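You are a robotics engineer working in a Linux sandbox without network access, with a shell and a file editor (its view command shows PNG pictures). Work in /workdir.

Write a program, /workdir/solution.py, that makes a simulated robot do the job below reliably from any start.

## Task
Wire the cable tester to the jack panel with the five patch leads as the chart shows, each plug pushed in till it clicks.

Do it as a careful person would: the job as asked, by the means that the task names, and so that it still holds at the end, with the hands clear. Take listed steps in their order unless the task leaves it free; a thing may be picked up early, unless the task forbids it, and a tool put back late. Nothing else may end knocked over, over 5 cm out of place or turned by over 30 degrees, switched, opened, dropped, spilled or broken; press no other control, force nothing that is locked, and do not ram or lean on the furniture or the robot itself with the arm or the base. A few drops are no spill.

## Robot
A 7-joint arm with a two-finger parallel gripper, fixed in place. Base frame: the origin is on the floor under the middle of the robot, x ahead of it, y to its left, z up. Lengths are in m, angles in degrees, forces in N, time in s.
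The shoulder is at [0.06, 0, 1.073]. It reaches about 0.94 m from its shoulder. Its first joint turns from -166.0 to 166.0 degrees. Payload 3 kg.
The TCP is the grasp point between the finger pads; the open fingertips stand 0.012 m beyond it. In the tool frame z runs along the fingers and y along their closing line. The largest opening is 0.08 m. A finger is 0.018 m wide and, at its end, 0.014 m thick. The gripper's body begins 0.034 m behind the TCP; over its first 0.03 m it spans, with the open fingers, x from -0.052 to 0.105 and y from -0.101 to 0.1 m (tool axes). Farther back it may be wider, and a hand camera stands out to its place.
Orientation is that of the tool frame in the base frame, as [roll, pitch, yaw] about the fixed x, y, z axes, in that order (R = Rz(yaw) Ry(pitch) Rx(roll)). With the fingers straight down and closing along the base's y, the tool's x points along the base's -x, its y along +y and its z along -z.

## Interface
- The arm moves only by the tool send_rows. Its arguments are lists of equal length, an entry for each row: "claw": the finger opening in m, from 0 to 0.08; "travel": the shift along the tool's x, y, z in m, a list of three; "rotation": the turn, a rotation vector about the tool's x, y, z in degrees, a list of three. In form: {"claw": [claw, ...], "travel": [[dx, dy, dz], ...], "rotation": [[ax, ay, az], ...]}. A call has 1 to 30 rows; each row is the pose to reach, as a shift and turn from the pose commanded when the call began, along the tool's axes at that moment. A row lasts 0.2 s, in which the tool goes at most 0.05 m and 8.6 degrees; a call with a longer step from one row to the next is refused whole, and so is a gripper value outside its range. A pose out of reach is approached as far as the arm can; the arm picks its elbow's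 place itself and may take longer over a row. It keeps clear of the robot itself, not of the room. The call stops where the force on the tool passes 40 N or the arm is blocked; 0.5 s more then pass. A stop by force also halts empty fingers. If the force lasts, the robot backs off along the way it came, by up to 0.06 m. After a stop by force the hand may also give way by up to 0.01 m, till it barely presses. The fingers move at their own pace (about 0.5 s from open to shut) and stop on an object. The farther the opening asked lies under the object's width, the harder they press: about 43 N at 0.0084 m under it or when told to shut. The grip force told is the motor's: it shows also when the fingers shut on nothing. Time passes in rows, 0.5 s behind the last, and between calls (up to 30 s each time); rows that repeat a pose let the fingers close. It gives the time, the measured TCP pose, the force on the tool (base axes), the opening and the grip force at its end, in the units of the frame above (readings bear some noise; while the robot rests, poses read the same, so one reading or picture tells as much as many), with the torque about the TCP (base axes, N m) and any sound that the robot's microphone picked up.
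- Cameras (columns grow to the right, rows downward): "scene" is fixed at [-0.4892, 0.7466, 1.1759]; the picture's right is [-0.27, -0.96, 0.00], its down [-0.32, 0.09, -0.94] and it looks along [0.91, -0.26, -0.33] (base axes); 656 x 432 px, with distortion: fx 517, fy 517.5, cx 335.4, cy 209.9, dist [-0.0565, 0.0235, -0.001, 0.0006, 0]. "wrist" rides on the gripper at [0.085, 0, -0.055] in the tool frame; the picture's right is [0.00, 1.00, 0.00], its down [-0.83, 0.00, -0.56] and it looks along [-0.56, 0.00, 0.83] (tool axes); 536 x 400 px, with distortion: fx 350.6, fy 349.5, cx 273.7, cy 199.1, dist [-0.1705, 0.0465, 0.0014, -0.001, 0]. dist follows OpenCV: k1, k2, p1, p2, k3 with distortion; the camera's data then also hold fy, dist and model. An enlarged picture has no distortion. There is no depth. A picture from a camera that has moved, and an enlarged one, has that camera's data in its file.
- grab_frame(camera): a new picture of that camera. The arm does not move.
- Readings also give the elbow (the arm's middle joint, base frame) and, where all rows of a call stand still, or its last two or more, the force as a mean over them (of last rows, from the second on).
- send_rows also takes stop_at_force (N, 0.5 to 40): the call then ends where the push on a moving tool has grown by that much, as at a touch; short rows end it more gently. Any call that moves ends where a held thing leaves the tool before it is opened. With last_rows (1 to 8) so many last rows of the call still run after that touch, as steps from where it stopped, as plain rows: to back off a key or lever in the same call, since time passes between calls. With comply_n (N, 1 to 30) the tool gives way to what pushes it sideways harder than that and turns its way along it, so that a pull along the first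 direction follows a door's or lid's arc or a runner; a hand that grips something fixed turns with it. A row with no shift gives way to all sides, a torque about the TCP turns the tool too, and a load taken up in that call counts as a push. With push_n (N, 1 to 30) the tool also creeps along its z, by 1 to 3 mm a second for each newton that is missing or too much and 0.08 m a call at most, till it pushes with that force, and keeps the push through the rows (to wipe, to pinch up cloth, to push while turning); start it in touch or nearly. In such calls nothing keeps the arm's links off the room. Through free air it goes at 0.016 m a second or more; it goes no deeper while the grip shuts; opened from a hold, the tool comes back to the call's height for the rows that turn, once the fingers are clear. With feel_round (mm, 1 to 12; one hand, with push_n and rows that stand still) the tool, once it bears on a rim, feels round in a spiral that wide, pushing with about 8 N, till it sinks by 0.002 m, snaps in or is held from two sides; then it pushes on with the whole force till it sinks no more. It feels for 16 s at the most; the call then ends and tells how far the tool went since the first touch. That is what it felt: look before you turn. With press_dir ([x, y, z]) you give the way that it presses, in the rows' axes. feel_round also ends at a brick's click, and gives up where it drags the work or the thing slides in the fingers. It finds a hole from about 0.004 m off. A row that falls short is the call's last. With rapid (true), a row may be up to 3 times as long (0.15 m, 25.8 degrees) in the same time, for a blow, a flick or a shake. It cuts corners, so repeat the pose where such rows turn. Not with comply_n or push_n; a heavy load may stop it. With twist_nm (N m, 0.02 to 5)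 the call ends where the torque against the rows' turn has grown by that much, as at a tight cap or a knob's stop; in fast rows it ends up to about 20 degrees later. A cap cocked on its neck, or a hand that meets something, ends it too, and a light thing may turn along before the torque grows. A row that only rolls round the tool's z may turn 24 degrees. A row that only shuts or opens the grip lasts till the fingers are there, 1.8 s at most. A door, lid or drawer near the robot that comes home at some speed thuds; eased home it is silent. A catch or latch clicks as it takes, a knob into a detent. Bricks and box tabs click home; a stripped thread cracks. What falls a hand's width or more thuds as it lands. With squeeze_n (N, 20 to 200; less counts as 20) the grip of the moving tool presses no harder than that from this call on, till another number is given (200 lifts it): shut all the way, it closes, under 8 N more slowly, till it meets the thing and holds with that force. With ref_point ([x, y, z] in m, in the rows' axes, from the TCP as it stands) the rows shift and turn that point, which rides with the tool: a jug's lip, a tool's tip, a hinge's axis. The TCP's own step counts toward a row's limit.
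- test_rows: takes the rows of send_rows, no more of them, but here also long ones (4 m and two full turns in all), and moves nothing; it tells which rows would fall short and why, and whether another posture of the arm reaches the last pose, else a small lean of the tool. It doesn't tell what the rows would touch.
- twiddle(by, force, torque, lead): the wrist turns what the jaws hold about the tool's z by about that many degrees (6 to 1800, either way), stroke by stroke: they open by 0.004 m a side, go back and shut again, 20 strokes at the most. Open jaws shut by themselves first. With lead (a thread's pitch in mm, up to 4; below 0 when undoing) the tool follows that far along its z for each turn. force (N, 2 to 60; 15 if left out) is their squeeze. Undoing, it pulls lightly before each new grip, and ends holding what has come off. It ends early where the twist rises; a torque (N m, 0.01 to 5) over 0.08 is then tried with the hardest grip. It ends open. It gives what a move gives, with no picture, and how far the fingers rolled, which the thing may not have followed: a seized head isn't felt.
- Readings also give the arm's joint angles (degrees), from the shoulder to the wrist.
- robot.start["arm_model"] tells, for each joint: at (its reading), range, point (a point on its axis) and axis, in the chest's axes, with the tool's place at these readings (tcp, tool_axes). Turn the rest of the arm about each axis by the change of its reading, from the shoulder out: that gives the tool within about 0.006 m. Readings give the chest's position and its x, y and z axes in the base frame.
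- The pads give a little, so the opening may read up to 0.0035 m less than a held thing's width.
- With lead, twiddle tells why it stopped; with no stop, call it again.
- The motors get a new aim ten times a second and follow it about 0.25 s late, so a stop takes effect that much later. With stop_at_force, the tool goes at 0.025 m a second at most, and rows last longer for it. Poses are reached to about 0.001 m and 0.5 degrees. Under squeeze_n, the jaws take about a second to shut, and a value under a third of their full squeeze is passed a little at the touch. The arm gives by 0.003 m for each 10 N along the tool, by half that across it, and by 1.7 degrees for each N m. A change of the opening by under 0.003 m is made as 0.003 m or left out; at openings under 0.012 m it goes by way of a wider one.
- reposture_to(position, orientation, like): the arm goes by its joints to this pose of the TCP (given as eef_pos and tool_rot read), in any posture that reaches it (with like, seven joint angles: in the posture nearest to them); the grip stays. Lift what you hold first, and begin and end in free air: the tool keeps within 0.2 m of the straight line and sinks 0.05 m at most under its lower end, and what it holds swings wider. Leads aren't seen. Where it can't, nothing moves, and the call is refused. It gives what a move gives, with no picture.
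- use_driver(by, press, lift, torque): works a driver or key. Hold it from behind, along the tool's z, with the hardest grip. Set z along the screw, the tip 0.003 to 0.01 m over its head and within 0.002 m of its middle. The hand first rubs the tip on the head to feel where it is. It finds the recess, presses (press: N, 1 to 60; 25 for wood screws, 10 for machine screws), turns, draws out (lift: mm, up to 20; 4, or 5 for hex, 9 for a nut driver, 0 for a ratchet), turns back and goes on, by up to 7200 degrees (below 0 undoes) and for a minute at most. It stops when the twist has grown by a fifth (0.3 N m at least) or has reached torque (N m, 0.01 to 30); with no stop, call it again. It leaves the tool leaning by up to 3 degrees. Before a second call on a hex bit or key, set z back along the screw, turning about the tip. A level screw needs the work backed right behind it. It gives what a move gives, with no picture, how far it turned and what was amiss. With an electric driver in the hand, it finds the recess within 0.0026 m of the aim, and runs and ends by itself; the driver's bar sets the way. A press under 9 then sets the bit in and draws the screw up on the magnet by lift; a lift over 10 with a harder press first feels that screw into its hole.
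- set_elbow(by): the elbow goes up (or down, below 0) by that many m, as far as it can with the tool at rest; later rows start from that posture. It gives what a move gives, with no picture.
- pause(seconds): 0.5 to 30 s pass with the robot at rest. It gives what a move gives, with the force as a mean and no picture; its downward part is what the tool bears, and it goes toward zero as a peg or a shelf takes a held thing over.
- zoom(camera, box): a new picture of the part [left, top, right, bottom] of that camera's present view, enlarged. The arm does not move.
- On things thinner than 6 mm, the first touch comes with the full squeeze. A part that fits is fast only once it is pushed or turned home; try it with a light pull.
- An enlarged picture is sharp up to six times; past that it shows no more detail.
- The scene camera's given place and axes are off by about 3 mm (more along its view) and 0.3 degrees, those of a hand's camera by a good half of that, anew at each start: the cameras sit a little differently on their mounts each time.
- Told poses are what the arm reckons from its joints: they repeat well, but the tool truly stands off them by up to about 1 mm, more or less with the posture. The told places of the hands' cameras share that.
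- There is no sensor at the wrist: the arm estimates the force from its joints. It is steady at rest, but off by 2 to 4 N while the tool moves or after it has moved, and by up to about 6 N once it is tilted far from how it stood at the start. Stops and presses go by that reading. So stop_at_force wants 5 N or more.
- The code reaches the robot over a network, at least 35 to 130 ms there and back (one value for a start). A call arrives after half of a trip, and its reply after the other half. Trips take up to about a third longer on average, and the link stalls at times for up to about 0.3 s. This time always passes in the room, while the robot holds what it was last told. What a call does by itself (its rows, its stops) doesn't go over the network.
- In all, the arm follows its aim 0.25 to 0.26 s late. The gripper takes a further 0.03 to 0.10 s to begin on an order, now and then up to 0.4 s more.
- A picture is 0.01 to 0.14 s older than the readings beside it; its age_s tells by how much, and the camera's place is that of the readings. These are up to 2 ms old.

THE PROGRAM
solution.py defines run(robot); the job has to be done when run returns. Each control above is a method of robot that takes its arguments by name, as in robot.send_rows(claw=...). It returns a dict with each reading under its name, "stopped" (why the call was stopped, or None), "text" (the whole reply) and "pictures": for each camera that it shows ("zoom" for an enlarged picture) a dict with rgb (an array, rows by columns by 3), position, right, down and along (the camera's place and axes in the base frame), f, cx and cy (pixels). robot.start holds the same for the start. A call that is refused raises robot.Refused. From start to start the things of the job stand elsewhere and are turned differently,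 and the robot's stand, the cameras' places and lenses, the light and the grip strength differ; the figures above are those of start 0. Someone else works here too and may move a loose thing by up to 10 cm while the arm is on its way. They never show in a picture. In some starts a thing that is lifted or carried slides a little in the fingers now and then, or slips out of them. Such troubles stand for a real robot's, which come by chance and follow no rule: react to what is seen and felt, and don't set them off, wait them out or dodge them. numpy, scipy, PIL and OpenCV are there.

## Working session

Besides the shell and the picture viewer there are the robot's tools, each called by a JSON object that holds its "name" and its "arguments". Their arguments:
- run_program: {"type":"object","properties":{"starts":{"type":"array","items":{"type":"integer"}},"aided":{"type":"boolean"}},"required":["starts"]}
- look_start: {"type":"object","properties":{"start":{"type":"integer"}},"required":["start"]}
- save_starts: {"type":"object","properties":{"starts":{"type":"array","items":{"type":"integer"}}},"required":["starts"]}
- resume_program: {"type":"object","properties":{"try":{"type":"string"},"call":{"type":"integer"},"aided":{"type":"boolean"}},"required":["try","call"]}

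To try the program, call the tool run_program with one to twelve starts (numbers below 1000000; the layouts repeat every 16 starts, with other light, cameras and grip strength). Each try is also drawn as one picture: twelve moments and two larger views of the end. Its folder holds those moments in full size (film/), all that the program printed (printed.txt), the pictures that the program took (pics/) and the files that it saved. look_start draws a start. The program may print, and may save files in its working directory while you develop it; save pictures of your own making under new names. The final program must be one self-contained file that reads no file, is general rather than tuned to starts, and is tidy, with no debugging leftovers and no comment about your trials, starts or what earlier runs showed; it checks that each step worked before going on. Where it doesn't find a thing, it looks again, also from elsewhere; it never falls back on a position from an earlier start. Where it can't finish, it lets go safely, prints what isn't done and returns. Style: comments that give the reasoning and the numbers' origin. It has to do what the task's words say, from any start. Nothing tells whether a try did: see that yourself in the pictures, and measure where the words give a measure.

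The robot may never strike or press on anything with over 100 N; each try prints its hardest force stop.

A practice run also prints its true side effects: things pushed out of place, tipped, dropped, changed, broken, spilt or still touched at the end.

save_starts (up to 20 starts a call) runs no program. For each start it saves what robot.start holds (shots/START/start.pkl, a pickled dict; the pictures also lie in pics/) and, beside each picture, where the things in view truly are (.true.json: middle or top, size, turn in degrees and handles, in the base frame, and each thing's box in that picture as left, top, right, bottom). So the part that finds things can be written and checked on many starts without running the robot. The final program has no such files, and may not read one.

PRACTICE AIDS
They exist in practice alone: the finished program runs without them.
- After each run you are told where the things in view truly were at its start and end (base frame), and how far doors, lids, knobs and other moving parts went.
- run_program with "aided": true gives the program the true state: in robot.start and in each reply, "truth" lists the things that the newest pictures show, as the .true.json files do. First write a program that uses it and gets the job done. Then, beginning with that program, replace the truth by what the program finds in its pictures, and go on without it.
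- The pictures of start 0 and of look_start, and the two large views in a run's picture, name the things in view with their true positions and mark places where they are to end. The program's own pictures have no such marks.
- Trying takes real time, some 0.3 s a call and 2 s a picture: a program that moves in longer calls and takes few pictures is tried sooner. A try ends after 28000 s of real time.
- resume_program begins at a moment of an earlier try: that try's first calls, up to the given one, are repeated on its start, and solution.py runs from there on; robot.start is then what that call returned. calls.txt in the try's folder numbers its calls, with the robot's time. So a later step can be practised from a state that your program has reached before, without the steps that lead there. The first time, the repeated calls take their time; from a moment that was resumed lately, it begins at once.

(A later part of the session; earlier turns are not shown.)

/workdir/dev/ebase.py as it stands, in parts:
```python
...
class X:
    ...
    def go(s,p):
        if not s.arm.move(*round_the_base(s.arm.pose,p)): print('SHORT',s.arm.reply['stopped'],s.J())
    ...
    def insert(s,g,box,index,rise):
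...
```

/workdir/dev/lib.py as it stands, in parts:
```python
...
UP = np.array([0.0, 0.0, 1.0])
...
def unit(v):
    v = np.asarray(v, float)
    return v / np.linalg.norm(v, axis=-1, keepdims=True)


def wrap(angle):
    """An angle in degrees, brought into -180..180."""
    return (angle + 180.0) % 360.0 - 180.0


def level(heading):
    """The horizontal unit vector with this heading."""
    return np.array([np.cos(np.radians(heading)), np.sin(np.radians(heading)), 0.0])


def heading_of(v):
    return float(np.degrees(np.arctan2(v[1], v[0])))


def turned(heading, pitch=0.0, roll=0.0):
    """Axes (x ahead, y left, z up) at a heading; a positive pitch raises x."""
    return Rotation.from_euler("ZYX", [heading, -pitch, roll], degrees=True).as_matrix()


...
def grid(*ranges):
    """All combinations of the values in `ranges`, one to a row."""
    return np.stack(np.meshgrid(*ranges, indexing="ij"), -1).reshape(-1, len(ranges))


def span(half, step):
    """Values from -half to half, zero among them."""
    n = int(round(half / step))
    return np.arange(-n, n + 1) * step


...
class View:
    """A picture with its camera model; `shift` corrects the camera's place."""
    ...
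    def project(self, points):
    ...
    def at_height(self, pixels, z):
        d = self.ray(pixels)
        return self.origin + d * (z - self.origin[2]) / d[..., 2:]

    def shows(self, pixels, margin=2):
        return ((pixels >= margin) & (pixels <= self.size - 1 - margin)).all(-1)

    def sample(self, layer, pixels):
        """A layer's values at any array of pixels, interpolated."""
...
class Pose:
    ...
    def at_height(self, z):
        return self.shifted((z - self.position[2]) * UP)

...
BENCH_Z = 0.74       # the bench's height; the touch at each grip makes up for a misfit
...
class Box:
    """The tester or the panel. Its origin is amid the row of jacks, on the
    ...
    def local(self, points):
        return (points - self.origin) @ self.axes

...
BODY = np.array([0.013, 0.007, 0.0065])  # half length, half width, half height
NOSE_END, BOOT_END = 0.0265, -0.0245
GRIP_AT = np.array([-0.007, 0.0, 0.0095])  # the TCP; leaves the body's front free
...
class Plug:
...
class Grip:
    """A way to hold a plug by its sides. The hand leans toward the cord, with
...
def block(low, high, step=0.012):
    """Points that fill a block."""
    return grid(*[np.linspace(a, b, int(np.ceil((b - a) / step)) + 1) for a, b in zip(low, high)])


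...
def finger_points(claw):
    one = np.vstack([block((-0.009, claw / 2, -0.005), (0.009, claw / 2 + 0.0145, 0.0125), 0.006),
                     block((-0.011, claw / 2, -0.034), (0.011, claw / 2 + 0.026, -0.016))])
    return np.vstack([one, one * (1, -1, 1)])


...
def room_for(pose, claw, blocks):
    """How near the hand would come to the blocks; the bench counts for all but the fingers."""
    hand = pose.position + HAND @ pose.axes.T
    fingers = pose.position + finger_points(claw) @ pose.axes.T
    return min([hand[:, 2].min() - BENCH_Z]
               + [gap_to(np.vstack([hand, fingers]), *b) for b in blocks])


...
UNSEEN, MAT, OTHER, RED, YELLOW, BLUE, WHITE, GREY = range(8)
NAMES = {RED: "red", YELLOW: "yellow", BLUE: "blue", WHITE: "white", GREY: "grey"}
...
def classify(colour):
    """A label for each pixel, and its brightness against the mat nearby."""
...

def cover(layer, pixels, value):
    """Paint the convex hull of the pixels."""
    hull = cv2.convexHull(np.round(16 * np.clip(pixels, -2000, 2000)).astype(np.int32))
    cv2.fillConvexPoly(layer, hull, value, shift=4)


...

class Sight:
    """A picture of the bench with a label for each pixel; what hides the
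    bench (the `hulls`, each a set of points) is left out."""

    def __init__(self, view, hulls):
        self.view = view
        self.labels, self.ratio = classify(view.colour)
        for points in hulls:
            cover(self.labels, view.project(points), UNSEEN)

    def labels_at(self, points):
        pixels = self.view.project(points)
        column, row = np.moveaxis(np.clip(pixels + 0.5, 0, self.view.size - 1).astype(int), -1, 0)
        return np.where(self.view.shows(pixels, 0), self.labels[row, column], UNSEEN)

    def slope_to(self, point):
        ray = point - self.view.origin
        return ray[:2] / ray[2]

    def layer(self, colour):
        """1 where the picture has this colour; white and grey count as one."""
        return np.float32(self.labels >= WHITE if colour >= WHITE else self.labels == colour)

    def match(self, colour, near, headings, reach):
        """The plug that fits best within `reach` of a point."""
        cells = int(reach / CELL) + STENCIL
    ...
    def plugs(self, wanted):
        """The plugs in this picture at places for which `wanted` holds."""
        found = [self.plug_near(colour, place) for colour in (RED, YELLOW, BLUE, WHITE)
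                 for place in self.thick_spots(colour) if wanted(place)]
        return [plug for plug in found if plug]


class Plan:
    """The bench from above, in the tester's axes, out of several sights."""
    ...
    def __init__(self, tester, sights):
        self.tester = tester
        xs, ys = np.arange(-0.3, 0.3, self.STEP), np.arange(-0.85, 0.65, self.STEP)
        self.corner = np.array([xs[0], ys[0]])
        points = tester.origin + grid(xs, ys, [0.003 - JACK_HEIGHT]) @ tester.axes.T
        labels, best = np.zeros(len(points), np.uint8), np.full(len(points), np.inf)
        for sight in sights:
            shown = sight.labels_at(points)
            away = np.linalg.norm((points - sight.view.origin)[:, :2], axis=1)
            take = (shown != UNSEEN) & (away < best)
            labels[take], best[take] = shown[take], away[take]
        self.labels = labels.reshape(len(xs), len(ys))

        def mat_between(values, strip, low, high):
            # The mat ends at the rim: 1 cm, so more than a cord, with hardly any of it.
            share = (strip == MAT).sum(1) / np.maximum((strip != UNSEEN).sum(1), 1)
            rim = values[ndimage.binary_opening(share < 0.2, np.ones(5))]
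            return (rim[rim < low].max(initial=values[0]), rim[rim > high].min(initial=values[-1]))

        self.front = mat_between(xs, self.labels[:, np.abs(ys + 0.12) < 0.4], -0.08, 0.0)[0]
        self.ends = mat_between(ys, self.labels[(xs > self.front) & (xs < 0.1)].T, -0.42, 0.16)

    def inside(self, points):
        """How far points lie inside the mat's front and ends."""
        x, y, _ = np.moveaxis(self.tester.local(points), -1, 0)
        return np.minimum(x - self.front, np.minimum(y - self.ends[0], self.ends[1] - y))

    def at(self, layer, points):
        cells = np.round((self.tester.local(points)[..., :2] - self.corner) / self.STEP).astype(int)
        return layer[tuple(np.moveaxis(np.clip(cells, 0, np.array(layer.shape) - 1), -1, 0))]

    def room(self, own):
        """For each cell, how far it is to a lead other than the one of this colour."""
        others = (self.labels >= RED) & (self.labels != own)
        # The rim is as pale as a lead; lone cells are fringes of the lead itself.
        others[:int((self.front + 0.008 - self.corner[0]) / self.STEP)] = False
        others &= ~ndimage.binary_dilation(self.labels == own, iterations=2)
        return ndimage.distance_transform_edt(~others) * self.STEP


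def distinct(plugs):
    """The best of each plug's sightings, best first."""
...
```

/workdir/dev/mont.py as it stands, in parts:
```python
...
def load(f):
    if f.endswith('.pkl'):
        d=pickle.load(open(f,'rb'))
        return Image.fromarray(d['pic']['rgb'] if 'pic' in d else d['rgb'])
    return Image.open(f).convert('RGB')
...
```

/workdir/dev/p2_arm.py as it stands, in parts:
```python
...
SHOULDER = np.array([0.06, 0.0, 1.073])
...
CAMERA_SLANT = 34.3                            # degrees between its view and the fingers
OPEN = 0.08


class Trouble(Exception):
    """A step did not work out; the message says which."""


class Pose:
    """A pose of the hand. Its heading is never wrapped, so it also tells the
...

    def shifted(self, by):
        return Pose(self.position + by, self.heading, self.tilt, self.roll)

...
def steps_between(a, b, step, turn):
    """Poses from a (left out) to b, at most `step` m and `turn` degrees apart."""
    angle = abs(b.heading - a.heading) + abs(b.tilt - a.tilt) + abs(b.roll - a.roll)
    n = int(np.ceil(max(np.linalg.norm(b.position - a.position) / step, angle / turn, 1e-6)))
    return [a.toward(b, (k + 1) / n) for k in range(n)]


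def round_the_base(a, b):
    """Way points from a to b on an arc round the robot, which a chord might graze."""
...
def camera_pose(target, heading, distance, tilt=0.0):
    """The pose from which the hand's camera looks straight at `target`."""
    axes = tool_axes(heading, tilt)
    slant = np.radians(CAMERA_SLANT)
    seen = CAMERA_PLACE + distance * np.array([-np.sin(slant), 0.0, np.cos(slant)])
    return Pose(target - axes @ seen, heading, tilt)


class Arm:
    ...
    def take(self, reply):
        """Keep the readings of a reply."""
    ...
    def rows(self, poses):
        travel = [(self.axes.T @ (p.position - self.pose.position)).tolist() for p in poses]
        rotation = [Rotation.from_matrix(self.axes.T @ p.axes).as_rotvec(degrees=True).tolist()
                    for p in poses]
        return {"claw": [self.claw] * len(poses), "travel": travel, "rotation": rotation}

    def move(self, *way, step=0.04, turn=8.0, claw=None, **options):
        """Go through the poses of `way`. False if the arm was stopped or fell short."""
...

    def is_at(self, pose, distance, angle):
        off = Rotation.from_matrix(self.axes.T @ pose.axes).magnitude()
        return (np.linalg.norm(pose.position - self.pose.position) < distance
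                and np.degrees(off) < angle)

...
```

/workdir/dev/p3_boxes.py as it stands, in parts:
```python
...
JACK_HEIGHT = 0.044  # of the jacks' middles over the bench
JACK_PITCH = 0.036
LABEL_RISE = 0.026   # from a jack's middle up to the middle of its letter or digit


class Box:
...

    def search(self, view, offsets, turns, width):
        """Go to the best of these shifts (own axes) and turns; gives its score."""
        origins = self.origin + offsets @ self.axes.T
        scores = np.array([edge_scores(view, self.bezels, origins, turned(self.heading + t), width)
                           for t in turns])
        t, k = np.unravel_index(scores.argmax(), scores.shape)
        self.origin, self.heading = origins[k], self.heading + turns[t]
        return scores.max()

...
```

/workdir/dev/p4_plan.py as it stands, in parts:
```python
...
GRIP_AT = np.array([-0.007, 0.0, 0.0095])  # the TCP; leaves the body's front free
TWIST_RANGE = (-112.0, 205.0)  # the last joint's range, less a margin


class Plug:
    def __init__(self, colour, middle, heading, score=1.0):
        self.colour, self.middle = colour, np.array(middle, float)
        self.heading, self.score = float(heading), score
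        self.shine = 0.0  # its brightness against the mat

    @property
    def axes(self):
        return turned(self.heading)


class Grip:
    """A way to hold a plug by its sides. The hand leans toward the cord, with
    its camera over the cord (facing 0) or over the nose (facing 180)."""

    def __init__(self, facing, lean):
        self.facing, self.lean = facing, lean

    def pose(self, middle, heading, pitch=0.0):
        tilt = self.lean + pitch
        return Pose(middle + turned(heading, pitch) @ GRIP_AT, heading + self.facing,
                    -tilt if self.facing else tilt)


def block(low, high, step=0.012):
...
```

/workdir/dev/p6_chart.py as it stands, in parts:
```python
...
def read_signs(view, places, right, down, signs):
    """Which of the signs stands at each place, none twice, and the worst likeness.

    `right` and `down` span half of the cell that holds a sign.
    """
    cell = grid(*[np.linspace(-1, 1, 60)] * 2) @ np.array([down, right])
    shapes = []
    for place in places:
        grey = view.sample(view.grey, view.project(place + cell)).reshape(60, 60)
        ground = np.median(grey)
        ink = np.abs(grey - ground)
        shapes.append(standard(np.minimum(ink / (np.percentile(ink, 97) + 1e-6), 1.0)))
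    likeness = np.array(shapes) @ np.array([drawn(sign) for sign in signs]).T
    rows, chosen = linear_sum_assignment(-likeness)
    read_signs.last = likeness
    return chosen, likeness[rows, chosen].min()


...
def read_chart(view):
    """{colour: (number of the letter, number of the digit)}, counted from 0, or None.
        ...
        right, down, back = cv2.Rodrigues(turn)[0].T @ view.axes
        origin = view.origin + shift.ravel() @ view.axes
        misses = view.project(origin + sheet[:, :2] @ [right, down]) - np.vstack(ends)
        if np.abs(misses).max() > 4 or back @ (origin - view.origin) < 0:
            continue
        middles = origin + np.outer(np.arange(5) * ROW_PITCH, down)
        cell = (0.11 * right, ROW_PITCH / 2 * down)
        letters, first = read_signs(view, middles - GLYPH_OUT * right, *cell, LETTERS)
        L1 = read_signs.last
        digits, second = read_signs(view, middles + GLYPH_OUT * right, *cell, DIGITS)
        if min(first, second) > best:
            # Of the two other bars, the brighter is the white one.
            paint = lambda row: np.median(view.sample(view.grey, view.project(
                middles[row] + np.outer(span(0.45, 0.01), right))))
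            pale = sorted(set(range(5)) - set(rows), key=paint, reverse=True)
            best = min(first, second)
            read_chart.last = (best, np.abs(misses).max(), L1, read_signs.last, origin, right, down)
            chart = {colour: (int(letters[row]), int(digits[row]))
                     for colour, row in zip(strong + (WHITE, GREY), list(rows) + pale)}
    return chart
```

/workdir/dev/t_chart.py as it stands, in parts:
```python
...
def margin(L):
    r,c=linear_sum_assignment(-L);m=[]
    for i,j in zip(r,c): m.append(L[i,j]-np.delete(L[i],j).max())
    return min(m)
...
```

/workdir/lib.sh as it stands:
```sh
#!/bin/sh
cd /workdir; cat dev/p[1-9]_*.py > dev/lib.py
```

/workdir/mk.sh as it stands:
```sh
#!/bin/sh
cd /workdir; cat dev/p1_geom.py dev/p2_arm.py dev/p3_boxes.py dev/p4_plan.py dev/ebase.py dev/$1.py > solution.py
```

```bash
cd /workdir; python - <<'EOF'
s=open('dev/p6_chart.py').read()
s=s.replace("    read_signs.last = likeness\n","").replace("        L1 = read_signs.last\n","")
s=s.replace("            read_chart.last = (best, np.abs(misses).max(), L1, read_signs.last, origin, right, down)\n","")
open('dev/p6_chart.py','w').write(s)

s=open('dev/p3_boxes.py').read()
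s=s.replace("LABEL_RISE = 0.026   # from a jack's middle up to the middle of its letter or digit\n","")
s=s.replace('''    def search(self''','''    def blocks(self):
        """The case and the strip by which it is screwed down, as (origin, axes, low, high)."""
        w, d = self.half_width + 0.002, self.depth
        return [(self.origin, self.axes, np.array(low), np.array(high)) for low, high in (
            ((0.0, -w, -JACK_HEIGHT), (d, w, self.top)),
            ((d / 2 - 0.016, -w - 0.018, -JACK_HEIGHT), (d / 2 + 0.016, w + 0.018, -0.04)))]

    def search(self''')
open('dev/p3_boxes.py','w').write(s)

s=open('dev/p2_arm.py').read()
s=s.replace('''OPEN = 0.08
''','''OPEN = 0.08
# From the arm's model: the wrist's centre lies 0.207 m behind the TCP and gets
# 0.79 m from the shoulder. The twist is the last joint's range, less a margin.
WRIST_BACK, WRIST_REACH = 0.207, 0.79
TWIST_RANGE = (-112.0, 205.0)
''')
s=s.replace('''    def shifted(self, by):''','''    @property
    def reach_left(self):
        """How much farther the arm could stretch; none where the wrist cannot turn so."""
        if not TWIST_RANGE[0] < self.twist < TWIST_RANGE[1]:
            return -np.inf
        return WRIST_REACH - np.linalg.norm(self.position - WRIST_BACK * self.axes[:, 2] - SHOULDER)

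    def unwound(self):
        """The same pose with the heading that lies best in the wrist's range."""
        off = self.twist - np.mean(TWIST_RANGE)
        return Pose(self.position, self.heading + wrap(off) - off, self.tilt, self.roll)

    def pulled_in(self, nearest, farthest):
        """The pose moved, if need be, to between these distances from the robot's axis."""
        out = (self.position - SHOULDER) * (1, 1, 0)
        return self.shifted(unit(out) * np.clip(np.linalg.norm(out), nearest, farthest) - out)

    def shifted(self, by):''')
s=s.replace('''    return Pose(target - axes @ seen, heading, tilt)
''','''    return Pose(target - axes @ seen, heading, tilt).unwound()


def bearing_of(point):
    return heading_of(point - SHOULDER)
''')
s=s.replace('''    def is_at(self''','''    def can_reach(self, *way):
        poses = []
        for a, b in zip((self.pose,) + way, way):
            poses += steps_between(a, b, 1.0, 80.0)
        return "every row is in reach" in self.robot.test_rows(**self.rows(poses))["text"]

    def travel(self, pose):
        """Go round the robot to a pose high over the bench, and arrive with a plain posture.

        At the jacks the wrist is almost straight, and the arm winds up its third
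        and fifth joints there; left so, it would soon run into a joint's limit.
        """
        arrived = self.move(*round_the_base(self.pose, pose))
        joints = self.reply["joint angles"]
        if arrived and max(abs(joints[2]), abs(joints[4])) < 30:
            return
        try:
            self.take(self.robot.reposture_to(
                position=pose.position.tolist(),
                orientation=Rotation.from_matrix(pose.axes).as_euler("xyz", degrees=True).tolist(),
                like=[bearing_of(pose.position), 0, 0, 130, 0, 50, -pose.twist]))
        except self.robot.Refused:
            pass  # a picture is as good from where the hand stands

    def push(self, direction, force, spiral):
        """Creep ahead and feel for a hole; True if something clicked."""
        self.take(self.robot.send_rows(**self.rows([self.pose] * 3), push_n=force, feel_round=spiral,
                                       press_dir=(self.axes.T @ direction).tolist()))
        return self.heard_click()

    def heard_click(self):
        return "snap" in self.reply["text"]

    def is_at(self''')
open('dev/p2_arm.py','w').write(s)

s=open('dev/p4_plan.py').read()
s=s.replace("TWIST_RANGE = (-112.0, 205.0)  # the last joint's range, less a margin\n","")
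open('dev/p4_plan.py','w').write(s)
EOF
grep -n "snap" runs/014_start3/calls.txt | head -3; sed -n 1,12p runs/014_start3/calls.txt | cut -c1-250; python - <<'EOF'
import pickle
d=pickle.load(open('/workdir/shots/0/start.pkl','rb'));print(d.keys());print(d['text'][:600])
import json
for t in json.load(open('/workdir/shots/0/pics/000_scene.true.json'))[:20] if isinstance(json.load(open('/workdir/shots/0/pics/000_scene.true.json')),list) else []: print(str(t)[:260])
EOF
```

```text
1 0.1 s grab_frame
2 2.3 s send_rows
3 2.4 s grab_frame
4 3.9 s send_rows
5 5.1 s send_rows
6 5.2 s grab_frame
7 6.5 s send_rows
8 8.5 s send_rows
9 9.8 s send_rows
10 9.9 s grab_frame
11 11.2 s send_rows
12 13.5 s send_rows
dict_keys(['stopped', 'text', 't', 'eef_pos', 'tool_rot', 'wrist_force', 'wrist_torque', 'width', 'grasp_force', 'joint angles', 'elbow', 'chest position', 'chest axes', 'pictures', 'arm_model'])
t: 0.0
eef_pos: [0.0663, 0.4551, 1.0612]
tool_rot: [180.0, 0.0, -179.9]
wrist_force: [0.0, 0.0, 0.0]
wrist_torque: [0.0, 0.0, 0.0]
width: 0.0799
grasp_force: 0.0
joint angles: [63.5, -16.6, 24.5, 136.7, 8.0, 58.8, 82.8]
elbow: [0.021, -0.0009, 1.397]
chest position: [-0.0001, -0.0001, 1.0731]
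chest axes: [[1.0, 0.0, 0.0], [0.0, 1.0, 0.0], [0.0, 0.0, 1.0]]
```

```bash
cd /workdir; grep -rh -i "snap\|sank\|felt\|first touch" runs/00[3-7]*/printed.txt runs/01[2-6]*/printed.txt | cut -c1-400 | head -8; python - <<'EOF'
import pickle
d=pickle.load(open('/workdir/runs/014_start3/26_end.pkl','rb'))
for t in d['truth']: print(str(t)[:330])
EOF
```

```text
FEEL stopped in row 3: it sank and bears again, or is held from two sides; the commanded pose is now the measured one t: 30.6; eef_pos: [0.5112, 0.0421, 0.7931]; tool_rot: [180.0, 23.9, -179.9]; wrist_force: [-3.6, -1.2, -0.1]; mean force: [-10.89, -1.64, 0.77]; wrist_torque: [-0.06, -0.01, -0.2]; width: 0.0137; grasp_force: 43.0; joint angles: [28.5, 25.8, -26.0, 154.9, -20.5, -23.8, 27.6]; elbow
{'name': 'red patch lead', 'centre': [0.475, 0.137, 0.777], 'corners': [[0.4, 0.298, 0.785], [0.386, 0.266, 0.782], [0.61, 0.048, 0.782], [0.636, 0.062, 0.786]], 'top_z': 0.789}
{'name': 'red patch plug', 'centre': [0.653, 0.079, 0.785], 'size': [0.014, 0.013, 0.051], 'yaw': -45.0, 'tilt': 89, 'foot_top_z': [0.778, 0.792]}
{'name': 'red patch plug', 'centre': [0.417, 0.315, 0.785], 'size': [0.014, 0.013, 0.051], 'yaw': -45.0, 'tilt': 90, 'foot_top_z': [0.778, 0.792]}
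{'name': 'yellow patch lead', 'centre': [0.406, 0.171, 0.762], 'corners': [[0.375, 0.323, 0.785], [0.342, 0.161, 0.752], [0.387, 0.108, 0.742], [0.559, 0.139, 0.786]], 'top_z': 0.786}
{'name': 'yellow patch plug', 'centre': [0.392, 0.34, 0.785], 'size': [0.014, 0.013, 0.051], 'yaw': -44.0, 'tilt': 90, 'foot_top_z': [0.778, 0.792]}
{'name': 'yellow patch plug', 'centre': [0.576, 0.155, 0.785], 'size': [0.014, 0.013, 0.051], 'yaw': -47.0, 'tilt': 90, 'foot_top_z': [0.778, 0.792]}
{'name': 'white patch lead', 'centre': [0.41, 0.15, 0.756], 'corners': [[0.426, 0.273, 0.785], [0.339, 0.112, 0.742], [0.37, 0.078, 0.742], [0.534, 0.164, 0.785]], 'top_z': 0.785}
{'name': 'white patch plug', 'centre': [0.442, 0.289, 0.785], 'size': [0.014, 0.013, 0.051], 'yaw': -45.0, 'tilt': 90, 'foot_top_z': [0.778, 0.792]}
{'name': 'white patch plug', 'centre': [0.551, 0.181, 0.785], 'size': [0.014, 0.013, 0.051], 'yaw': -46.0, 'tilt': 90, 'foot_top_z': [0.778, 0.792]}
{'name': 'blue patch lead', 'centre': [0.5, 0.088, 0.763], 'corners': [[0.452, 0.247, 0.785], [0.43, 0.184, 0.761], [0.61, 0.018, 0.776], [0.661, 0.037, 0.786]], 'top_z': 0.786}
{'name': 'blue patch plug', 'centre': [0.468, 0.264, 0.785], 'size': [0.014, 0.013, 0.051], 'yaw': -43.0, 'tilt': 90, 'foot_top_z': [0.778, 0.792]}
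{'name': 'blue patch plug', 'centre': [0.678, 0.053, 0.785], 'size': [0.014, 0.013, 0.051], 'yaw': -46.0, 'tilt': 89, 'foot_top_z': [0.778, 0.792]}
{'name': 'grey patch lead', 'centre': [0.463, 0.095, 0.76], 'corners': [[0.477, 0.222, 0.785], [0.392, 0.055, 0.739], [0.434, 0.023, 0.74], [0.585, 0.113, 0.786]], 'top_z': 0.786}
{'name': 'grey patch plug', 'centre': [0.493, 0.239, 0.785], 'size': [0.014, 0.013, 0.051], 'yaw': -45.0, 'tilt': 90, 'foot_top_z': [0.778, 0.792]}
{'name': 'grey patch plug', 'centre': [0.602, 0.13, 0.785], 'size': [0.014, 0.013, 0.051], 'yaw': -46.0, 'tilt': 89, 'foot_top_z': [0.778, 0.792]}
```

```bash
cd /workdir; python - <<'EOF'
s=open('dev/p5_see.py').read()
a=s.index('class Sight:');b=s.index('    def slope_to')
s=s[:a]+'''class Sight:
    """A picture of the bench with a label for each pixel. `hulls` are the sets
    of points whose insides hide the bench: the boxes and the fingers."""

    def __init__(self, view, hulls):
        self.view = view
        self.all_labels, self.ratio = classify(view.colour)
        self.labels = self.all_labels.copy()
        for points in hulls:
            cover(self.labels, view.project(points), UNSEEN)

    def labels_at(self, points, off_the_bench=False):
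        pixels = self.view.project(points)
        column, row = np.moveaxis(np.clip(pixels + 0.5, 0, self.view.size - 1).astype(int), -1, 0)
        labels = self.all_labels if off_the_bench else self.labels
        return np.where(self.view.shows(pixels, 0), labels[row, column], UNSEEN)

'''+s[b:]
s=s.replace('''        """1 where the picture has this colour; white and grey count as one."""
        return np.float32(self.labels >= WHITE if colour >= WHITE else self.labels == colour)
''','''        return np.float32(alike(self.labels, colour))
''')
s=s.replace('''def cover(''','''def alike(labels, colour):
    """Where labels have this colour. White and grey count as one, as single
    pixels do not tell them apart."""
    return labels >= WHITE if colour >= WHITE else labels == colour


def cover(''')
s=s.replace("away = np.linalg.norm((points - sight.view.origin)[:, :2], axis=1)","away = np.linalg.norm(points - sight.view.origin, axis=1)")
s=s.replace('''-0.42, 0.16)

    def inside''','''-0.42, 0.16)
        # The rim is as pale as a lead, and a few cells by themselves are a speck.
        leads = (self.labels >= RED) & ((self.labels < WHITE) | (
            self.inside(points).reshape(self.labels.shape) > 0.008))
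        parts, _ = ndimage.label(leads, np.ones((3, 3)))
        self.leads = self.labels * (leads & (np.bincount(parts.ravel())[parts] > 12))

    def inside''')
a=s.index('        others = (self.labels >= RED)');b=s.index('        return ndimage.distance_transform_edt')
s=s[:a]+'''        others = (self.leads > 0) & ~ndimage.binary_dilation(self.leads == own, iterations=2)
'''+s[b:]
open('dev/p5_see.py','w').write(s)
EOF
cat > dev/p7_choose.py <<'EOF'


# ------------------------------------------------- choosing the next move

# With this grip the hand leans back far enough to clear the box at the jack.
WIRING_GRIP = Grip(0, 25)
# The pads turn a plug straight as they close; up to 30 degrees it keeps its place.
WIRING_SKEWS = (0, 15, -15, 30, -30)
OTHER_GRIPS = [WIRING_GRIP, Grip(180, -25), Grip(0, 0), Grip(180, 0), Grip(180, 25), Grip(0, -25)]

# A lead is stiff and keeps the shape of a V. Pushed about on the bench, its
# free plug would slide over the edge, so it is lifted till it hangs and then
# laid down along the boxes.
HANG_HEIGHT = 0.5    # of the held plug; the free one hangs 0.42 m lower
HANG_BEHIND = 0.085  # the free plug hangs so far behind the held one
LAY_TURN = 55.0      # the held plug points so far away from the landing place
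LANDING_X = -0.125   # between the boxes and the bench's edge
LONGEST_SPAN = 0.29  # a free plug farther from the jack gets dragged to this


class Pinch:
    """How the fingers come down on a plug, or at a point of its cord."""

    def __init__(self, plug, grip, skew, cord=None):
        self.plug, self.grip, self.skew, self.on_cord = plug, grip, skew, cord is not None
        heading = plug.heading + skew
        middle = cord - GRIP_AT[0] * level(heading) if self.on_cord else plug.middle
        self.pose = grip.pose(middle, heading).unwound()
        # The thing's width across the 18 mm of the pads, and 5.5 mm of air each side.
        thick, slant = 0.004 if self.on_cord else 2 * BODY[1], np.radians(abs(skew))
        self.claw = thick / np.cos(slant) + 0.018 * np.tan(slant) + 0.011


class Laying:
    """A way to lay a lead down: the held plug goes to a jack of `box`, and the
    free one lands `chord` m to the left (side 1) or right (side -1) of it."""

    def __init__(self, box, jack_y, side, chord):
        self.box, self.jack_y, self.side, self.chord = box, jack_y, side, chord
        self.turn = -LAY_TURN * side
        self.start = np.array([LANDING_X, jack_y + side * chord]) + HANG_BEHIND * level(self.turn)[:2]

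    def way(self):
        """The held plug's (x, y, height, turn, pitch) in the tester's axes. Up high the
        hand is kept upright, where the arm has the most room to move."""
        (x, y), end, upright = self.start, self.jack_y, -WIRING_GRIP.lean
        return [(x, y, HANG_HEIGHT, self.turn, upright),
                (x, y, 0.42, self.turn, upright),
                (-0.08, y + 0.55 * (end - y), 0.28, self.turn, upright),
                (-0.07, end, 0.16, 0.6 * self.turn, -15),
                (-0.05, end, 0.09, 0, 0)]


class Bench:
    """What the latest pictures show, and which moves that allows."""

    def __init__(self, tester, panel, chart):
        self.tester, self.panel, self.chart = tester, panel, chart
        self.boxes = (tester, panel)
        self.box_blocks = tester.blocks() + panel.blocks()
        # The chart stands somewhere behind the boxes; the hand keeps out of there.
        self.blocks = self.box_blocks + [(tester.origin, tester.axes, np.array([0.12, -0.42, -0.05]),
                                          np.array([0.5, 0.18, 0.24]))]
        self.seated = {}  # (colour, box) -> the side on which that plug's partner was laid
        self.sights, self.plan, self.plugs = [], None, []

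    def jack(self, colour, box):
        return box.jack(self.chart[colour][box is self.panel])

    def jack_y(self, colour, box):
        return self.tester.local(self.jack(colour, box))[1]

    def ends_in(self, colour):
        return [box for box in self.boxes if (colour, box) in self.seated]

    def loose(self, colour):
        return [plug for plug in self.plugs if plug.colour == colour]

    def holding(self, x, y, height, turn, pitch=0.0):
        """The hand's pose that has the held plug at a place in the tester's axes."""
        return WIRING_GRIP.pose(self.tester.point(x, y, height - JACK_HEIGHT),
                                self.tester.heading + turn, pitch).unwound()

    # Reading the pictures.

    def sight(self, view, pose, claw):
        hulls = [origin + block(low - 0.002, high + 0.002, 0.05) @ axes.T
                 for origin, axes, low, high in self.box_blocks]
        return Sight(view, hulls + np.split(pose.position + finger_points(claw) @ pose.axes.T, 2))

    def may_hold_plug(self, place):
        x, y, _ = self.tester.local(place)
        behind_boxes = x > 0.1 and -0.42 < y < 0.16
        return self.plan.inside(place) > -0.012 and x < 0.28 and not behind_boxes

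    def in_jack(self, plug, sight):
        """Whether a plug that seems to lie on the bench is really one up in a jack."""
        pixel = sight.view.project(plug.middle)
        there = sight.view.at_height(pixel, self.tester.origin[2])
        return any(np.linalg.norm(self.seat(*end) - there) < 0.015 for end in self.seated)

    def seat(self, colour, box):
        """The middle of a plug that is home: its body touches the bezel."""
        return self.jack(colour, box) - BODY[0] * box.axes[:, 0]

    def still_in(self, colour, box):
        """Whether some picture shows the plug's colour where its body and boot should be."""
        points = self.seat(colour, box) + grid(np.arange(-0.018, 0.005, 0.002), [-0.002, 0.002],
                                               [0.0]) @ box.axes.T
        return max(alike(s.labels_at(points, True), colour).mean() for s in self.sights) > 0.6

    def take_in(self, sights):
        self.sights, self.plan = sights, Plan(self.tester, sights)
        self.seated = {end: side for end, side in self.seated.items() if self.still_in(*end)}
        found = distinct([plug for sight in sights for plug in sight.plugs(self.may_hold_plug)
                          if not self.in_jack(plug, sight)])
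        due = {colour: 2 - len(self.ends_in(colour)) for colour in NAMES}
        # The count of the loose plugs settles what their brightness leaves open.
        pale = [plug for plug in found if plug.colour >= WHITE][:due[WHITE] + due[GREY]]
        whites = np.clip(sum(p.colour == WHITE for p in pale), len(pale) - due[GREY], due[WHITE])
        for k, plug in enumerate(sorted(pale, key=lambda p: -p.shine)):
            plug.colour = WHITE if k < whites else GREY
        self.plugs = pale + [plug for colour in (RED, YELLOW, BLUE)
                             for plug in [p for p in found if p.colour == colour][:due[colour]]]

    def cord_at_jack(self, colour, box):
        """Whether a loose lead hangs across this jack. Pale ones do not stand out from the bezel."""
        points = self.jack(colour, box) + grid([0.0], span(0.016, 0.002), span(0.014, 0.002)) @ box.axes.T
        sight = min(self.sights, key=lambda s: np.linalg.norm(s.view.origin - points[0]))
        labels = sight.labels_at(points, True)
        # The glossy face mirrors the leads, but far dimmer than they are.
        strong = sight.view.sample(sight.view.colour, sight.view.project(points)).max(1) > 0.6 * sight.mat_level
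        return sum((strong & (labels == other)).sum() for other in (RED, YELLOW, BLUE)
                   if other != colour and not self.ends_in(other)) > 6

    # Where the hand can go.

    def hand_fits(self, pose, claw, margin=0.0):
        return pose.reach_left > margin and room_for(pose, claw, self.blocks) > 0.006 + margin

    def fingers_fit(self, pinch):
        """Whether nothing but the pinched thing lies under and between the fingers."""
        pose, plug = pinch.pose, pinch.plug
        tip = (pose.position + 0.0125 * pose.axes[:, 2]) * (1, 1, 0) + BENCH_Z * UP
        points = tip + grid(span(0.012, 0.002), span(pinch.claw / 2 + 0.016, 0.002),
                            [0.0]) @ turned(pose.heading).T
        x, y, _ = ((points - plug.middle) @ plug.axes).T
        labels = self.plan.at(self.plan.leads, points)
        # Seen from aside, a plug's top shows up to 7 mm beyond its foot.
        own = (np.abs(y) < np.where(x > BOOT_END, 0.014, 0.009)) & (
            alike(labels, plug.colour) | (x > BODY[0] - 0.005))
        return ((labels > 0) & ~own).sum() < 3

    def fits(self, pinch):
        return self.hand_fits(pinch.pose, pinch.claw) and self.fingers_fit(pinch)

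    def wiring_pinch(self, plug):
        """The straightest pinch with which this plug can go into a jack, or None."""
        return next(filter(self.fits, (Pinch(plug, WIRING_GRIP, s) for s in WIRING_SKEWS)), None)

    def cord_of(self, plug):
        """The point of the cord 12 mm behind the boot, or None."""
        across = plug.middle + grid([BOOT_END - 0.012], span(0.008, 0.001), [0.0]) @ plug.axes.T
        shown = across[alike(self.plan.at(self.plan.leads, across), plug.colour)]
        return shown.mean(0) if 0 < len(shown) < 9 else None

    def free_place(self, plug, room):
        """Whether a plug could lie there and be taken for wiring."""
        length = plug.middle + np.outer(span(0.02, 0.01), level(plug.heading))
        return (self.plan.inside(plug.middle) > 0.04 and self.plan.at(room, length).min() > 0.03
                and all(np.linalg.norm(plug.middle - self.jack(plug.colour, box)) < LONGEST_SPAN + 0.02
                        for box in self.ends_in(plug.colour))
                and any(self.hand_fits(p.pose, p.claw, 0.012)
                        for p in (Pinch(plug, WIRING_GRIP, s) for s in WIRING_SKEWS)))

    def shifting(self, plug):
        """For a plug that lies badly: any pinch, and the shortest shift to a good place."""
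        room, cord = self.plan.room(plug.colour), self.cord_of(plug)
        others = [p.middle for p in self.plugs if np.linalg.norm(p.middle - plug.middle) > 0.012]
        shifts = [s for s in sorted(grid(span(0.16, 0.02), span(0.16, 0.02), [0.0]), key=np.linalg.norm)
                  if np.linalg.norm(s) > 0.025
                  and all(np.linalg.norm(plug.middle + s - other) > 0.05 for other in others)]
        good = (s for s in shifts if self.free_place(Plug(plug.colour, plug.middle + s, plug.heading), room))
        shifts = list(itertools.islice(good, 6))
        pinches = [Pinch(plug, grip, skew, point)
                   for skews in (WIRING_SKEWS, (45, -45, 60, -60, 70, -70))
                   for point in [None] + [cord] * (cord is not None)
                   for skew in skews for grip in OTHER_GRIPS]
        for pinch in filter(self.fits, pinches):
            for shift in shifts:
                if all(self.hand_fits(pinch.pose.shifted(k * shift), pinch.claw) for k in (0.5, 1)):
                    return pinch, shift
        return None

    # Which lead to begin, and how.

    def layings(self, colour, side):
        """(cost, laying) for each way to lay a lead whose free plug is on this side."""
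        room = self.plan.room(colour)
        for box, chord in itertools.product(self.boxes, (0.22, 0.25, 0.28, 0.31, 0.34)):
            laying = Laying(box, self.jack_y(colour, box), side, chord)
            # The free plug ends 0.08 to 0.14 m before the boxes, within 3 cm of its span.
            spans = np.arange(min(chord, LONGEST_SPAN) - 0.03, chord + 0.03, 0.01)
            ground = self.tester.origin + grid([-0.14, -0.11, -0.08], laying.jack_y + side * spans,
                                               [0.0]) @ self.tester.axes.T
            if self.holding(*laying.way()[0]).reach_left < 0.05 or self.plan.inside(ground).min() < 0.02:
                continue
            crowded = np.clip(1 - self.plan.at(room, ground) / 0.04, 0, 1).mean()
            # Laid away from the other box, the lead has to be turned over later.
            turned_over = (side > 0) != (box is self.panel)
            yield (12 * crowded + 1.0 * turned_over + 5 * abs(chord - 0.28)
                   + 10 * self.cord_at_jack(colour, box)), laying

    def burial(self, colour):
        """How many other loose plugs this lead would cover once it is wired."""
        left, right = (self.jack_y(colour, box) for box in self.boxes)
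        return sum(x < 0 and right - 0.02 < y < left + 0.02 for x, y, _ in
                   (self.tester.local(p.middle) for p in self.plugs if p.colour != colour))

    def openings(self):
        """(cost, plug, laying) for each way to begin a lead."""
        for plug in self.plugs:
            pinch = self.wiring_pinch(plug)
            if pinch is None and self.shifting(plug) is None:
                continue
            cost = (4 if pinch is None else abs(pinch.skew) / 60) + 3 * self.burial(plug.colour)
            cost += 4 * any(self.cord_at_jack(plug.colour, box) for box in self.boxes)
            # The V lies down without a twist when the free plug keeps to its side.
            sides = [np.sign((other.middle - plug.middle) @ plug.axes[:, 1])
                     for other in self.loose(plug.colour) if other is not plug]
            for side in sides or (-1, 1):
                for more, laying in self.layings(plug.colour, side):
                    yield cost + more + 2 * (not sides), plug, laying
EOF
python - <<'EOF'
s=open('/workdir/dev/p5_see.py').read()
s=s.replace('''        self.labels = self.all_labels.copy()
''','''        self.labels = self.all_labels.copy()
        self.mat_level = np.percentile(view.colour[..., 1] * (self.labels == MAT), 80)
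''')
open('/workdir/dev/p5_see.py','w').write(s)
EOF
./lib.sh; cat > dev/t_choose.py <<'EOF'
import sys,pickle,glob,time;sys.path.insert(0,'dev')
from lib import *
np.set_printoptions(linewidth=200,suppress=True,precision=3)
runs=sorted(glob.glob('runs/009*')+glob.glob('runs/01[01]*'),key=lambda r:int(r.split('start')[1])%16)
CH={WHITE:(2,0),YELLOW:(0,1),RED:(1,4),BLUE:(3,5),GREY:(4,2)}
def pose_of(d):
    h,ro,dip=Rotation.from_matrix(d['axes']@np.diag([-1.,1,-1])).as_euler('ZXY',degrees=True);return Pose(d['tcp'],h,-dip,ro)
for r in runs:
    L=int(r.split('start')[1])%16
    if len(sys.argv)>1 and str(L) not in sys.argv[1:]: continue
    d=pickle.load(open(r+'/L3.pkl','rb'));T=Box('T',5,.101,.1,.062);T.origin,T.heading=d['origin'],d['heading']
    d=pickle.load(open(r+'/L4.pkl','rb'));P=Box('P',6,.113,.05,.049);P.origin,P.heading=d['origin'],d['heading']
    B=Bench(T,P,CH);t0=time.time()
    ds=[pickle.load(open(r+f'/{o}.pkl','rb')) for o in ('O0','O1','O2')]
    B.take_in([B.sight(View(d),pose_of(d),0.08) for d in ds]);t1=time.time()
    out=[]
    for p in sorted(B.plugs,key=lambda p:p.colour):
        w=B.wiring_pinch(p)
        if w: out.append(f'{NAMES[p.colour][0]}{w.skew}')
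        else:
            s=B.shifting(p)
            out.append(f'{NAMES[p.colour][0]}-' if s is None else f"{NAMES[p.colour][0]}[{s[0].grip.facing}/{s[0].grip.lean}/{s[0].skew}{'c'*s[0].on_cord} {np.round(s[1]@T.axes*100)[:2].astype(int)}]")
    print(L,' '.join(out),'blocked',[NAMES[c][0]+b.name for c in NAMES for b in (T,P) if B.cord_at_jack(c,b)])
    o=sorted(B.openings(),key=lambda o:o[0]);seen=[]
    for c,p,l in o:
        if p.colour not in seen: seen.append(p.colour);print(f'   {NAMES[p.colour]} {c:.1f} {l.box.name}{l.side:+.0f} {l.chord}',end='')
    print('  t',round(t1-t0,1),round(time.time()-t1,1))
EOF
(python dev/t_choose.py 0 1 2 3 4 5 6 7 > /tmp/a.txt & python dev/t_choose.py 8 9 10 11 12 13 14 15 > /tmp/b.txt; wait; cat /tmp/a.txt /tmp/b.txt)
```

```text
0 r- r- y[180/-25/0 [ 1 10]] y- b[180/-25/0 [  1 -21]] b30 w30 w0 g15 g15 blocked ['bT']
   white 0.8 T-1 0.22   grey 7.2 T+1 0.28   yellow 12.1 P+1 0.34   blue 15.0 P-1 0.28  t 9.9 1.3
1 r- r0 y[180/-25/0 [-1 21]] y[180/-25/0 [-4 16]] b30 b30 w0 w[0/25/45 [-4  4]] g30 g30 blocked ['rT', 'bT', 'wT', 'gT']
   grey 6.0 P-1 0.31   white 8.4 P+1 0.22   yellow 8.4 P+1 0.22   blue 13.3 P-1 0.28   red 17.2 P+1 0.28  t 8.5 1.3
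2 r- r- y[180/-25/0 [-6 12]] y[180/-25/0 [-4  6]] b[180/-25/0 [ 0 -4]] b[180/-25/0 [ -4 -10]] w0 w30 g15 g15 blocked ['rT']
   white 0.7 T-1 0.31   grey 6.5 T-1 0.22   blue 10.3 T-1 0.25   yellow 11.0 T+1 0.28  t 9.2 1.5
3 r0 r- y0 y[0/25/60 [-7  7]] b[180/-25/0 [-6  8]] b[180/-25/0 [-7  7]] w30 w0 g-15 g30 blocked []
   white 0.0 P+1 0.28   yellow 3.0 P+1 0.28   grey 6.5 P+1 0.31   red 10.2 T-1 0.34   blue 11.3 T+1 0.22  t 8.3 1.0
4 r[0/25/45 [3 3]] r- y[0/25/-45 [ 1 21]] y- b[180/-25/0 [-7 -4]] b[180/-25/0 [-7 -4]] w[0/25/60 [-4 -4]] w0 g15 g[180/-25/0 [3 3]] blocked []
   white 4.0 T-1 0.28   blue 10.0 T-1 0.28   grey 10.2 T-1 0.25   yellow 11.0 T+1 0.28   red 14.7 T+1 0.31  t 8.7 1.6
5 r- r- y[180/-25/0 [-7  1]] y[180/-25/0 [1 4]] b[180/-25/15 [-10 -10]] b[180/-25/0 [-8 -6]] w0 w[0/25/45 [-4  4]] g15 g[180/-25/0 [ 6 -8]] blocked []
   white 0.2 P+1 0.25   yellow 4.0 P+1 0.28   grey 6.2 T-1 0.28   blue 10.3 T-1 0.28  t 9.5 1.6
6 r- r- y[180/-25/0 [-7  4]] y[180/-25/0 [1 4]] b[180/-25/15 [ 0 -8]] b[180/-25/0 [-3 -3]] w[180/-25/-45 [-4  1]] w- g0 g[0/25/15c [-3 -3]] blocked []
   white 4.3 P+1 0.22   grey 7.5 P+1 0.31   blue 10.3 T-1 0.22   yellow 10.3 T-1 0.31  t 10.1 1.7
7 r- r- y[180/-25/0 [-8  0]] y[180/-25/0 [-10  -4]] b- b-15 w30 w[180/-25/-15 [-6 -3]] g0 g0 blocked []
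   grey 0.0 P+1 0.28   white 0.6 P+1 0.28   yellow 4.0 P+1 0.28   blue 11.3 T-1 0.31  t 8.9 2.1
8 r- r- y[180/25/0 [ 0 12]] y15 b-15 b0 w0 w[0/25/60 [-6 -6]] g[180/-25/0 [ 0 -4]] g- blocked []
   white 1.0 T+1 0.28   blue 6.4 T-1 0.28   yellow 7.2 T+1 0.28   grey 10.3 T-1 0.22  t 10.1 1.3
9 r- r- y[180/-25/0 [-6  4]] y- b[180/-25/0 [ -6 -12]] b[180/-25/0 [-4 -8]] w15 w0 g30 g30 blocked []
   white 0.0 P+1 0.28   yellow 4.0 P+1 0.28   grey 6.8 P+1 0.31   blue 11.2 P-1 0.25  t 8.9 1.5
10 r- r- y[180/-25/0 [-4 10]] y[180/-25/0 [-6  6]] b[180/-25/0 [  0 -14]] b[180/-25/0 [-4 -8]] w30 w0 g0 g0 blocked ['rT']
   white 0.7 T-1 0.31   grey 6.3 T-1 0.22   blue 10.0 T-1 0.28   yellow 11.0 T+1 0.28  t 9.3 1.8
11 r0 r[180/-25/45 [4 2]] y- y[180/25/-30 [ 4 16]] b- b[180/-25/0 [ -2 -10]] w0 w[180/-25/-60 [-6  8]] g30 g30 blocked []
   white 1.7 T+1 0.34   yellow 5.0 T+1 0.28   grey 7.7 P-1 0.25   red 10.0 T+1 0.28   blue 14.9 T+1 0.34  t 9.8 1.8
12 r- r- y- y[180/-25/0 [-1 18]] b[180/-25/0 [ 6 -8]] b15 w30 w[180/-25/-60 [-7 -7]] g-15 g30 blocked ['rT']
   white 3.1 P+1 0.28   blue 6.3 T-1 0.28   grey 6.8 T-1 0.22   yellow 11.0 T+1 0.28  t 9.7 2.3
13 r- r- y[180/-25/-70 [-4  4]] y[0/0/70 [-3  3]] b[180/-25/0 [-4 -7]] b30 w15 w0 g[180/-25/0 [-3 -3]] g[0/25/70 [-7 -1]] blocked []
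   white 0.0 P+1 0.28   blue 8.2 T+1 0.22   grey 11.0 P-1 0.28   yellow 11.0 P-1 0.28  t 10.6 1.4
14 r- r- y[180/-25/0 [4 8]] y0 b- b[180/-25/0 [-14   4]] w[0/25/45 [-2 -2]] w- g0 g-15 blocked []
   grey 0.0 P+1 0.28   yellow 0.2 P+1 0.25   white 4.3 P+1 0.22   blue 13.0 T-1 0.34  t 9.8 2.0
15 r0 r- y[180/-25/0 [-6 14]] y[180/-25/-30 [-7 10]] b[180/-25/0 [-8 -3]] b- w[180/-25/-60 [-8 -6]] w[180/-25/-15 [-4  1]] g30 g30 blocked []
   white 4.2 P+1 0.25   grey 6.5 P+1 0.28   yellow 7.0 P+1 0.28   red 10.1 T+1 0.28   blue 14.3 T-1 0.22  t 9.8 2.1
```

```bash
cd /workdir; python - <<'EOF'
s=open('dev/p7_choose.py').read()
a=s.index("        labels = self.plan.at(self.plan.leads, points)\n        # Seen");b=s.index("    def fits(self")
s=s[:a]+'''        # Seen from aside, a plug's top shows up to 7 mm beyond its foot.
        beside = np.abs(y) > np.where(x > BOOT_END, 0.014, 0.009)
        return (self.plan.at(self.plan.leads, points[beside]) > 0).sum() < 3

'''+s[b:]
open('dev/p7_choose.py','w').write(s)
s=open('dev/t_choose.py').read()
s=s.replace("""    B.take_in([B.sight(View(d),pose_of(d),0.08) for d in ds]);t1=time.time()
""","""    import os
    S=[B.sight(View(d),pose_of(d),0.08) for d in ds];f=f'/tmp/plugs{L}.pkl'
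    if os.path.exists(f): B.sights=S;B.plan=Plan(T,S);B.plugs=pickle.load(open(f,'rb'))
    else: B.take_in(S);pickle.dump(B.plugs,open(f,'wb'))
    t1=time.time()
""").replace("""            s=B.shifting(p)
""","""            s=B.shifting(p);q=Pinch(p,WIRING_GRIP,0)
            out.append('<'+'R'*(q.pose.reach_left<0)+'H'*(room_for(q.pose,q.claw,B.blocks)<.006)+'F'*(not B.fingers_fit(q)))
""")
open('dev/t_choose.py','w').write(s)
EOF
./lib.sh; (python dev/t_choose.py 0 1 2 3 4 5 6 7 > /tmp/a.txt & python dev/t_choose.py 8 9 10 11 12 13 14 15 > /tmp/b.txt; wait; cat /tmp/a.txt /tmp/b.txt)
```

```text
Traceback (most recent call last):
  File "/workdir/dev/t_choose.py", line 26, in <module>
    out.append('<'+'R'*(q.pose.reach_left<0)+'H'*(room_for(q.pose,q.claw,B.blocks)<.006)+'F'*(not B.fingers_fit(q)))
                   ~~~^^~~~~~~~~~~~~~~~~~~~~
TypeError: can't multiply sequence by non-int of type 'numpy.bool'
Traceback (most recent call last):
  File "/workdir/dev/t_choose.py", line 26, in <module>
    out.append('<'+'R'*(q.pose.reach_left<0)+'H'*(room_for(q.pose,q.claw,B.blocks)<.006)+'F'*(not B.fingers_fit(q)))
                   ~~~^^~~~~~~~~~~~~~~~~~~~~
TypeError: can't multiply sequence by non-int of type 'numpy.bool'
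```

```bash
cd /workdir; sed -i "s/'R'\*(q.pose/'R'*int(q.pose/; s/'H'\*(room/'H'*int(room/" dev/t_choose.py; (python dev/t_choose.py 0 1 2 3 4 5 6 7 > /tmp/a.txt & python dev/t_choose.py 8 9 10 11 12 13 14 15 > /tmp/b.txt; wait; cat /tmp/a.txt /tmp/b.txt | grep -v '^   ')
```

```text
0 <HF r[0/0/15 [-4 -1]] <RHF r[180/-25/0c [-7  1]] <H y[180/-25/0 [ 1 10]] <HF y[180/-25/0 [ 0 11]] <RH b[180/-25/0 [  1 -21]] b30 w30 w0 g15 g15 blocked ['bT']
1 r0 r0 <H y[180/-25/0 [-1 21]] <H y[180/-25/0 [-4 16]] b30 b30 w0 <H w[0/25/45 [-4  4]] g30 g30 blocked ['rT', 'bT', 'wT', 'gT']
2 r0 r15 <H y[180/-25/0 [-6 12]] <H y[180/-25/0 [-4  6]] <RH b[180/-25/0 [ 0 -4]] <H b[180/-25/0 [ -4 -10]] w0 w30 g15 g15 blocked ['rT']
3 r0 r0 y0 <H y[0/25/60 [-7  7]] <RH b[180/-25/0 [-6  8]] <RH b[180/-25/0 [-7  7]] w30 w0 g-15 g30 blocked []
4 r0 r0 y0 <HF y- <RH b[180/-25/0 [-7 -4]] <RH b[180/-25/0 [-7 -4]] <H w[0/25/60 [-4 -4]] w0 g15 <F g[180/-25/0 [3 3]] blocked []
5 <F r[180/-25/0c [1 4]] <HF r[180/-25/0c [-7  1]] <H y[180/-25/0 [-7  1]] <H y[180/-25/0 [1 4]] <RH b[180/-25/15 [-10 -10]] <RHF b[180/-25/0 [-8 -6]] w0 <H w[0/25/45 [-4  4]] g15 <RH g[180/-25/0 [ 6 -8]] blocked []
6 r0 r0 <H y[180/-25/0 [-7  4]] <H y[180/-25/0 [1 4]] <H b[180/-25/15 [ 0 -8]] <H b[180/-25/0 [-3 -3]] <H w[180/-25/-45 [-4  1]] <HF w- g0 <RF g[0/25/15c [-3 -3]] blocked []
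7 r0 r0 <H y[180/-25/0 [-8  0]] <HF y[180/-25/0 [-10  -4]] <RH b- b-15 w30 <H w[180/-25/-15 [-6 -3]] g0 g0 blocked []
8 r0 r30 <H y[180/25/0 [ 0 12]] y15 b-15 b0 w0 <H w[0/25/60 [-6 -6]] <HF g[180/-25/0 [ 0 -4]] <HF g- blocked []
9 r0 r0 <H y[180/-25/0 [-6  4]] <H y- <RH b[180/-25/0 [ -6 -12]] <RH b[180/-25/0 [-4 -8]] w15 w0 g30 g30 blocked []
10 r0 r0 <H y[180/-25/0 [-4 10]] <H y[180/-25/0 [-6  6]] <H b[180/-25/0 [  0 -14]] <H b[180/-25/0 [-4 -8]] w30 w0 g0 g0 blocked ['rT']
11 r0 r0 <H y- <H y[180/-25/0 [ 4 16]] <RH b- <RH b[180/-25/0 [ -2 -10]] w0 <H w[180/-25/-60 [-6  8]] g30 g30 blocked []
12 r0 r0 <HF y- <H y[180/-25/0 [-1 18]] <RH b[180/-25/0 [ 6 -8]] b15 w30 <H w[180/-25/-60 [-7 -7]] g-15 g30 blocked ['rT']
13 r0 r0 <HF y[180/-25/-70 [-4  4]] <HF y[0/0/70 [-3  3]] <H b[180/-25/0 [-4 -7]] b30 w15 w0 <RHF g[180/-25/0 [-3 -3]] <RF g[0/25/70 [-7 -1]] blocked []
14 r0 r0 <H y[180/-25/0 [4 8]] y0 <H b- <H b[180/-25/0 [-14   4]] <H w[0/25/45 [-2 -2]] <H w- g0 g-15 blocked []
15 r0 r0 <H y[180/-25/0 [-6 14]] <HF y[180/-25/-30 [-7 10]] <RH b[180/-25/0 [-8 -3]] <RH b- <H w[180/-25/-60 [-8 -6]] <H w[180/-25/-15 [-4  1]] g30 g30 blocked []
```

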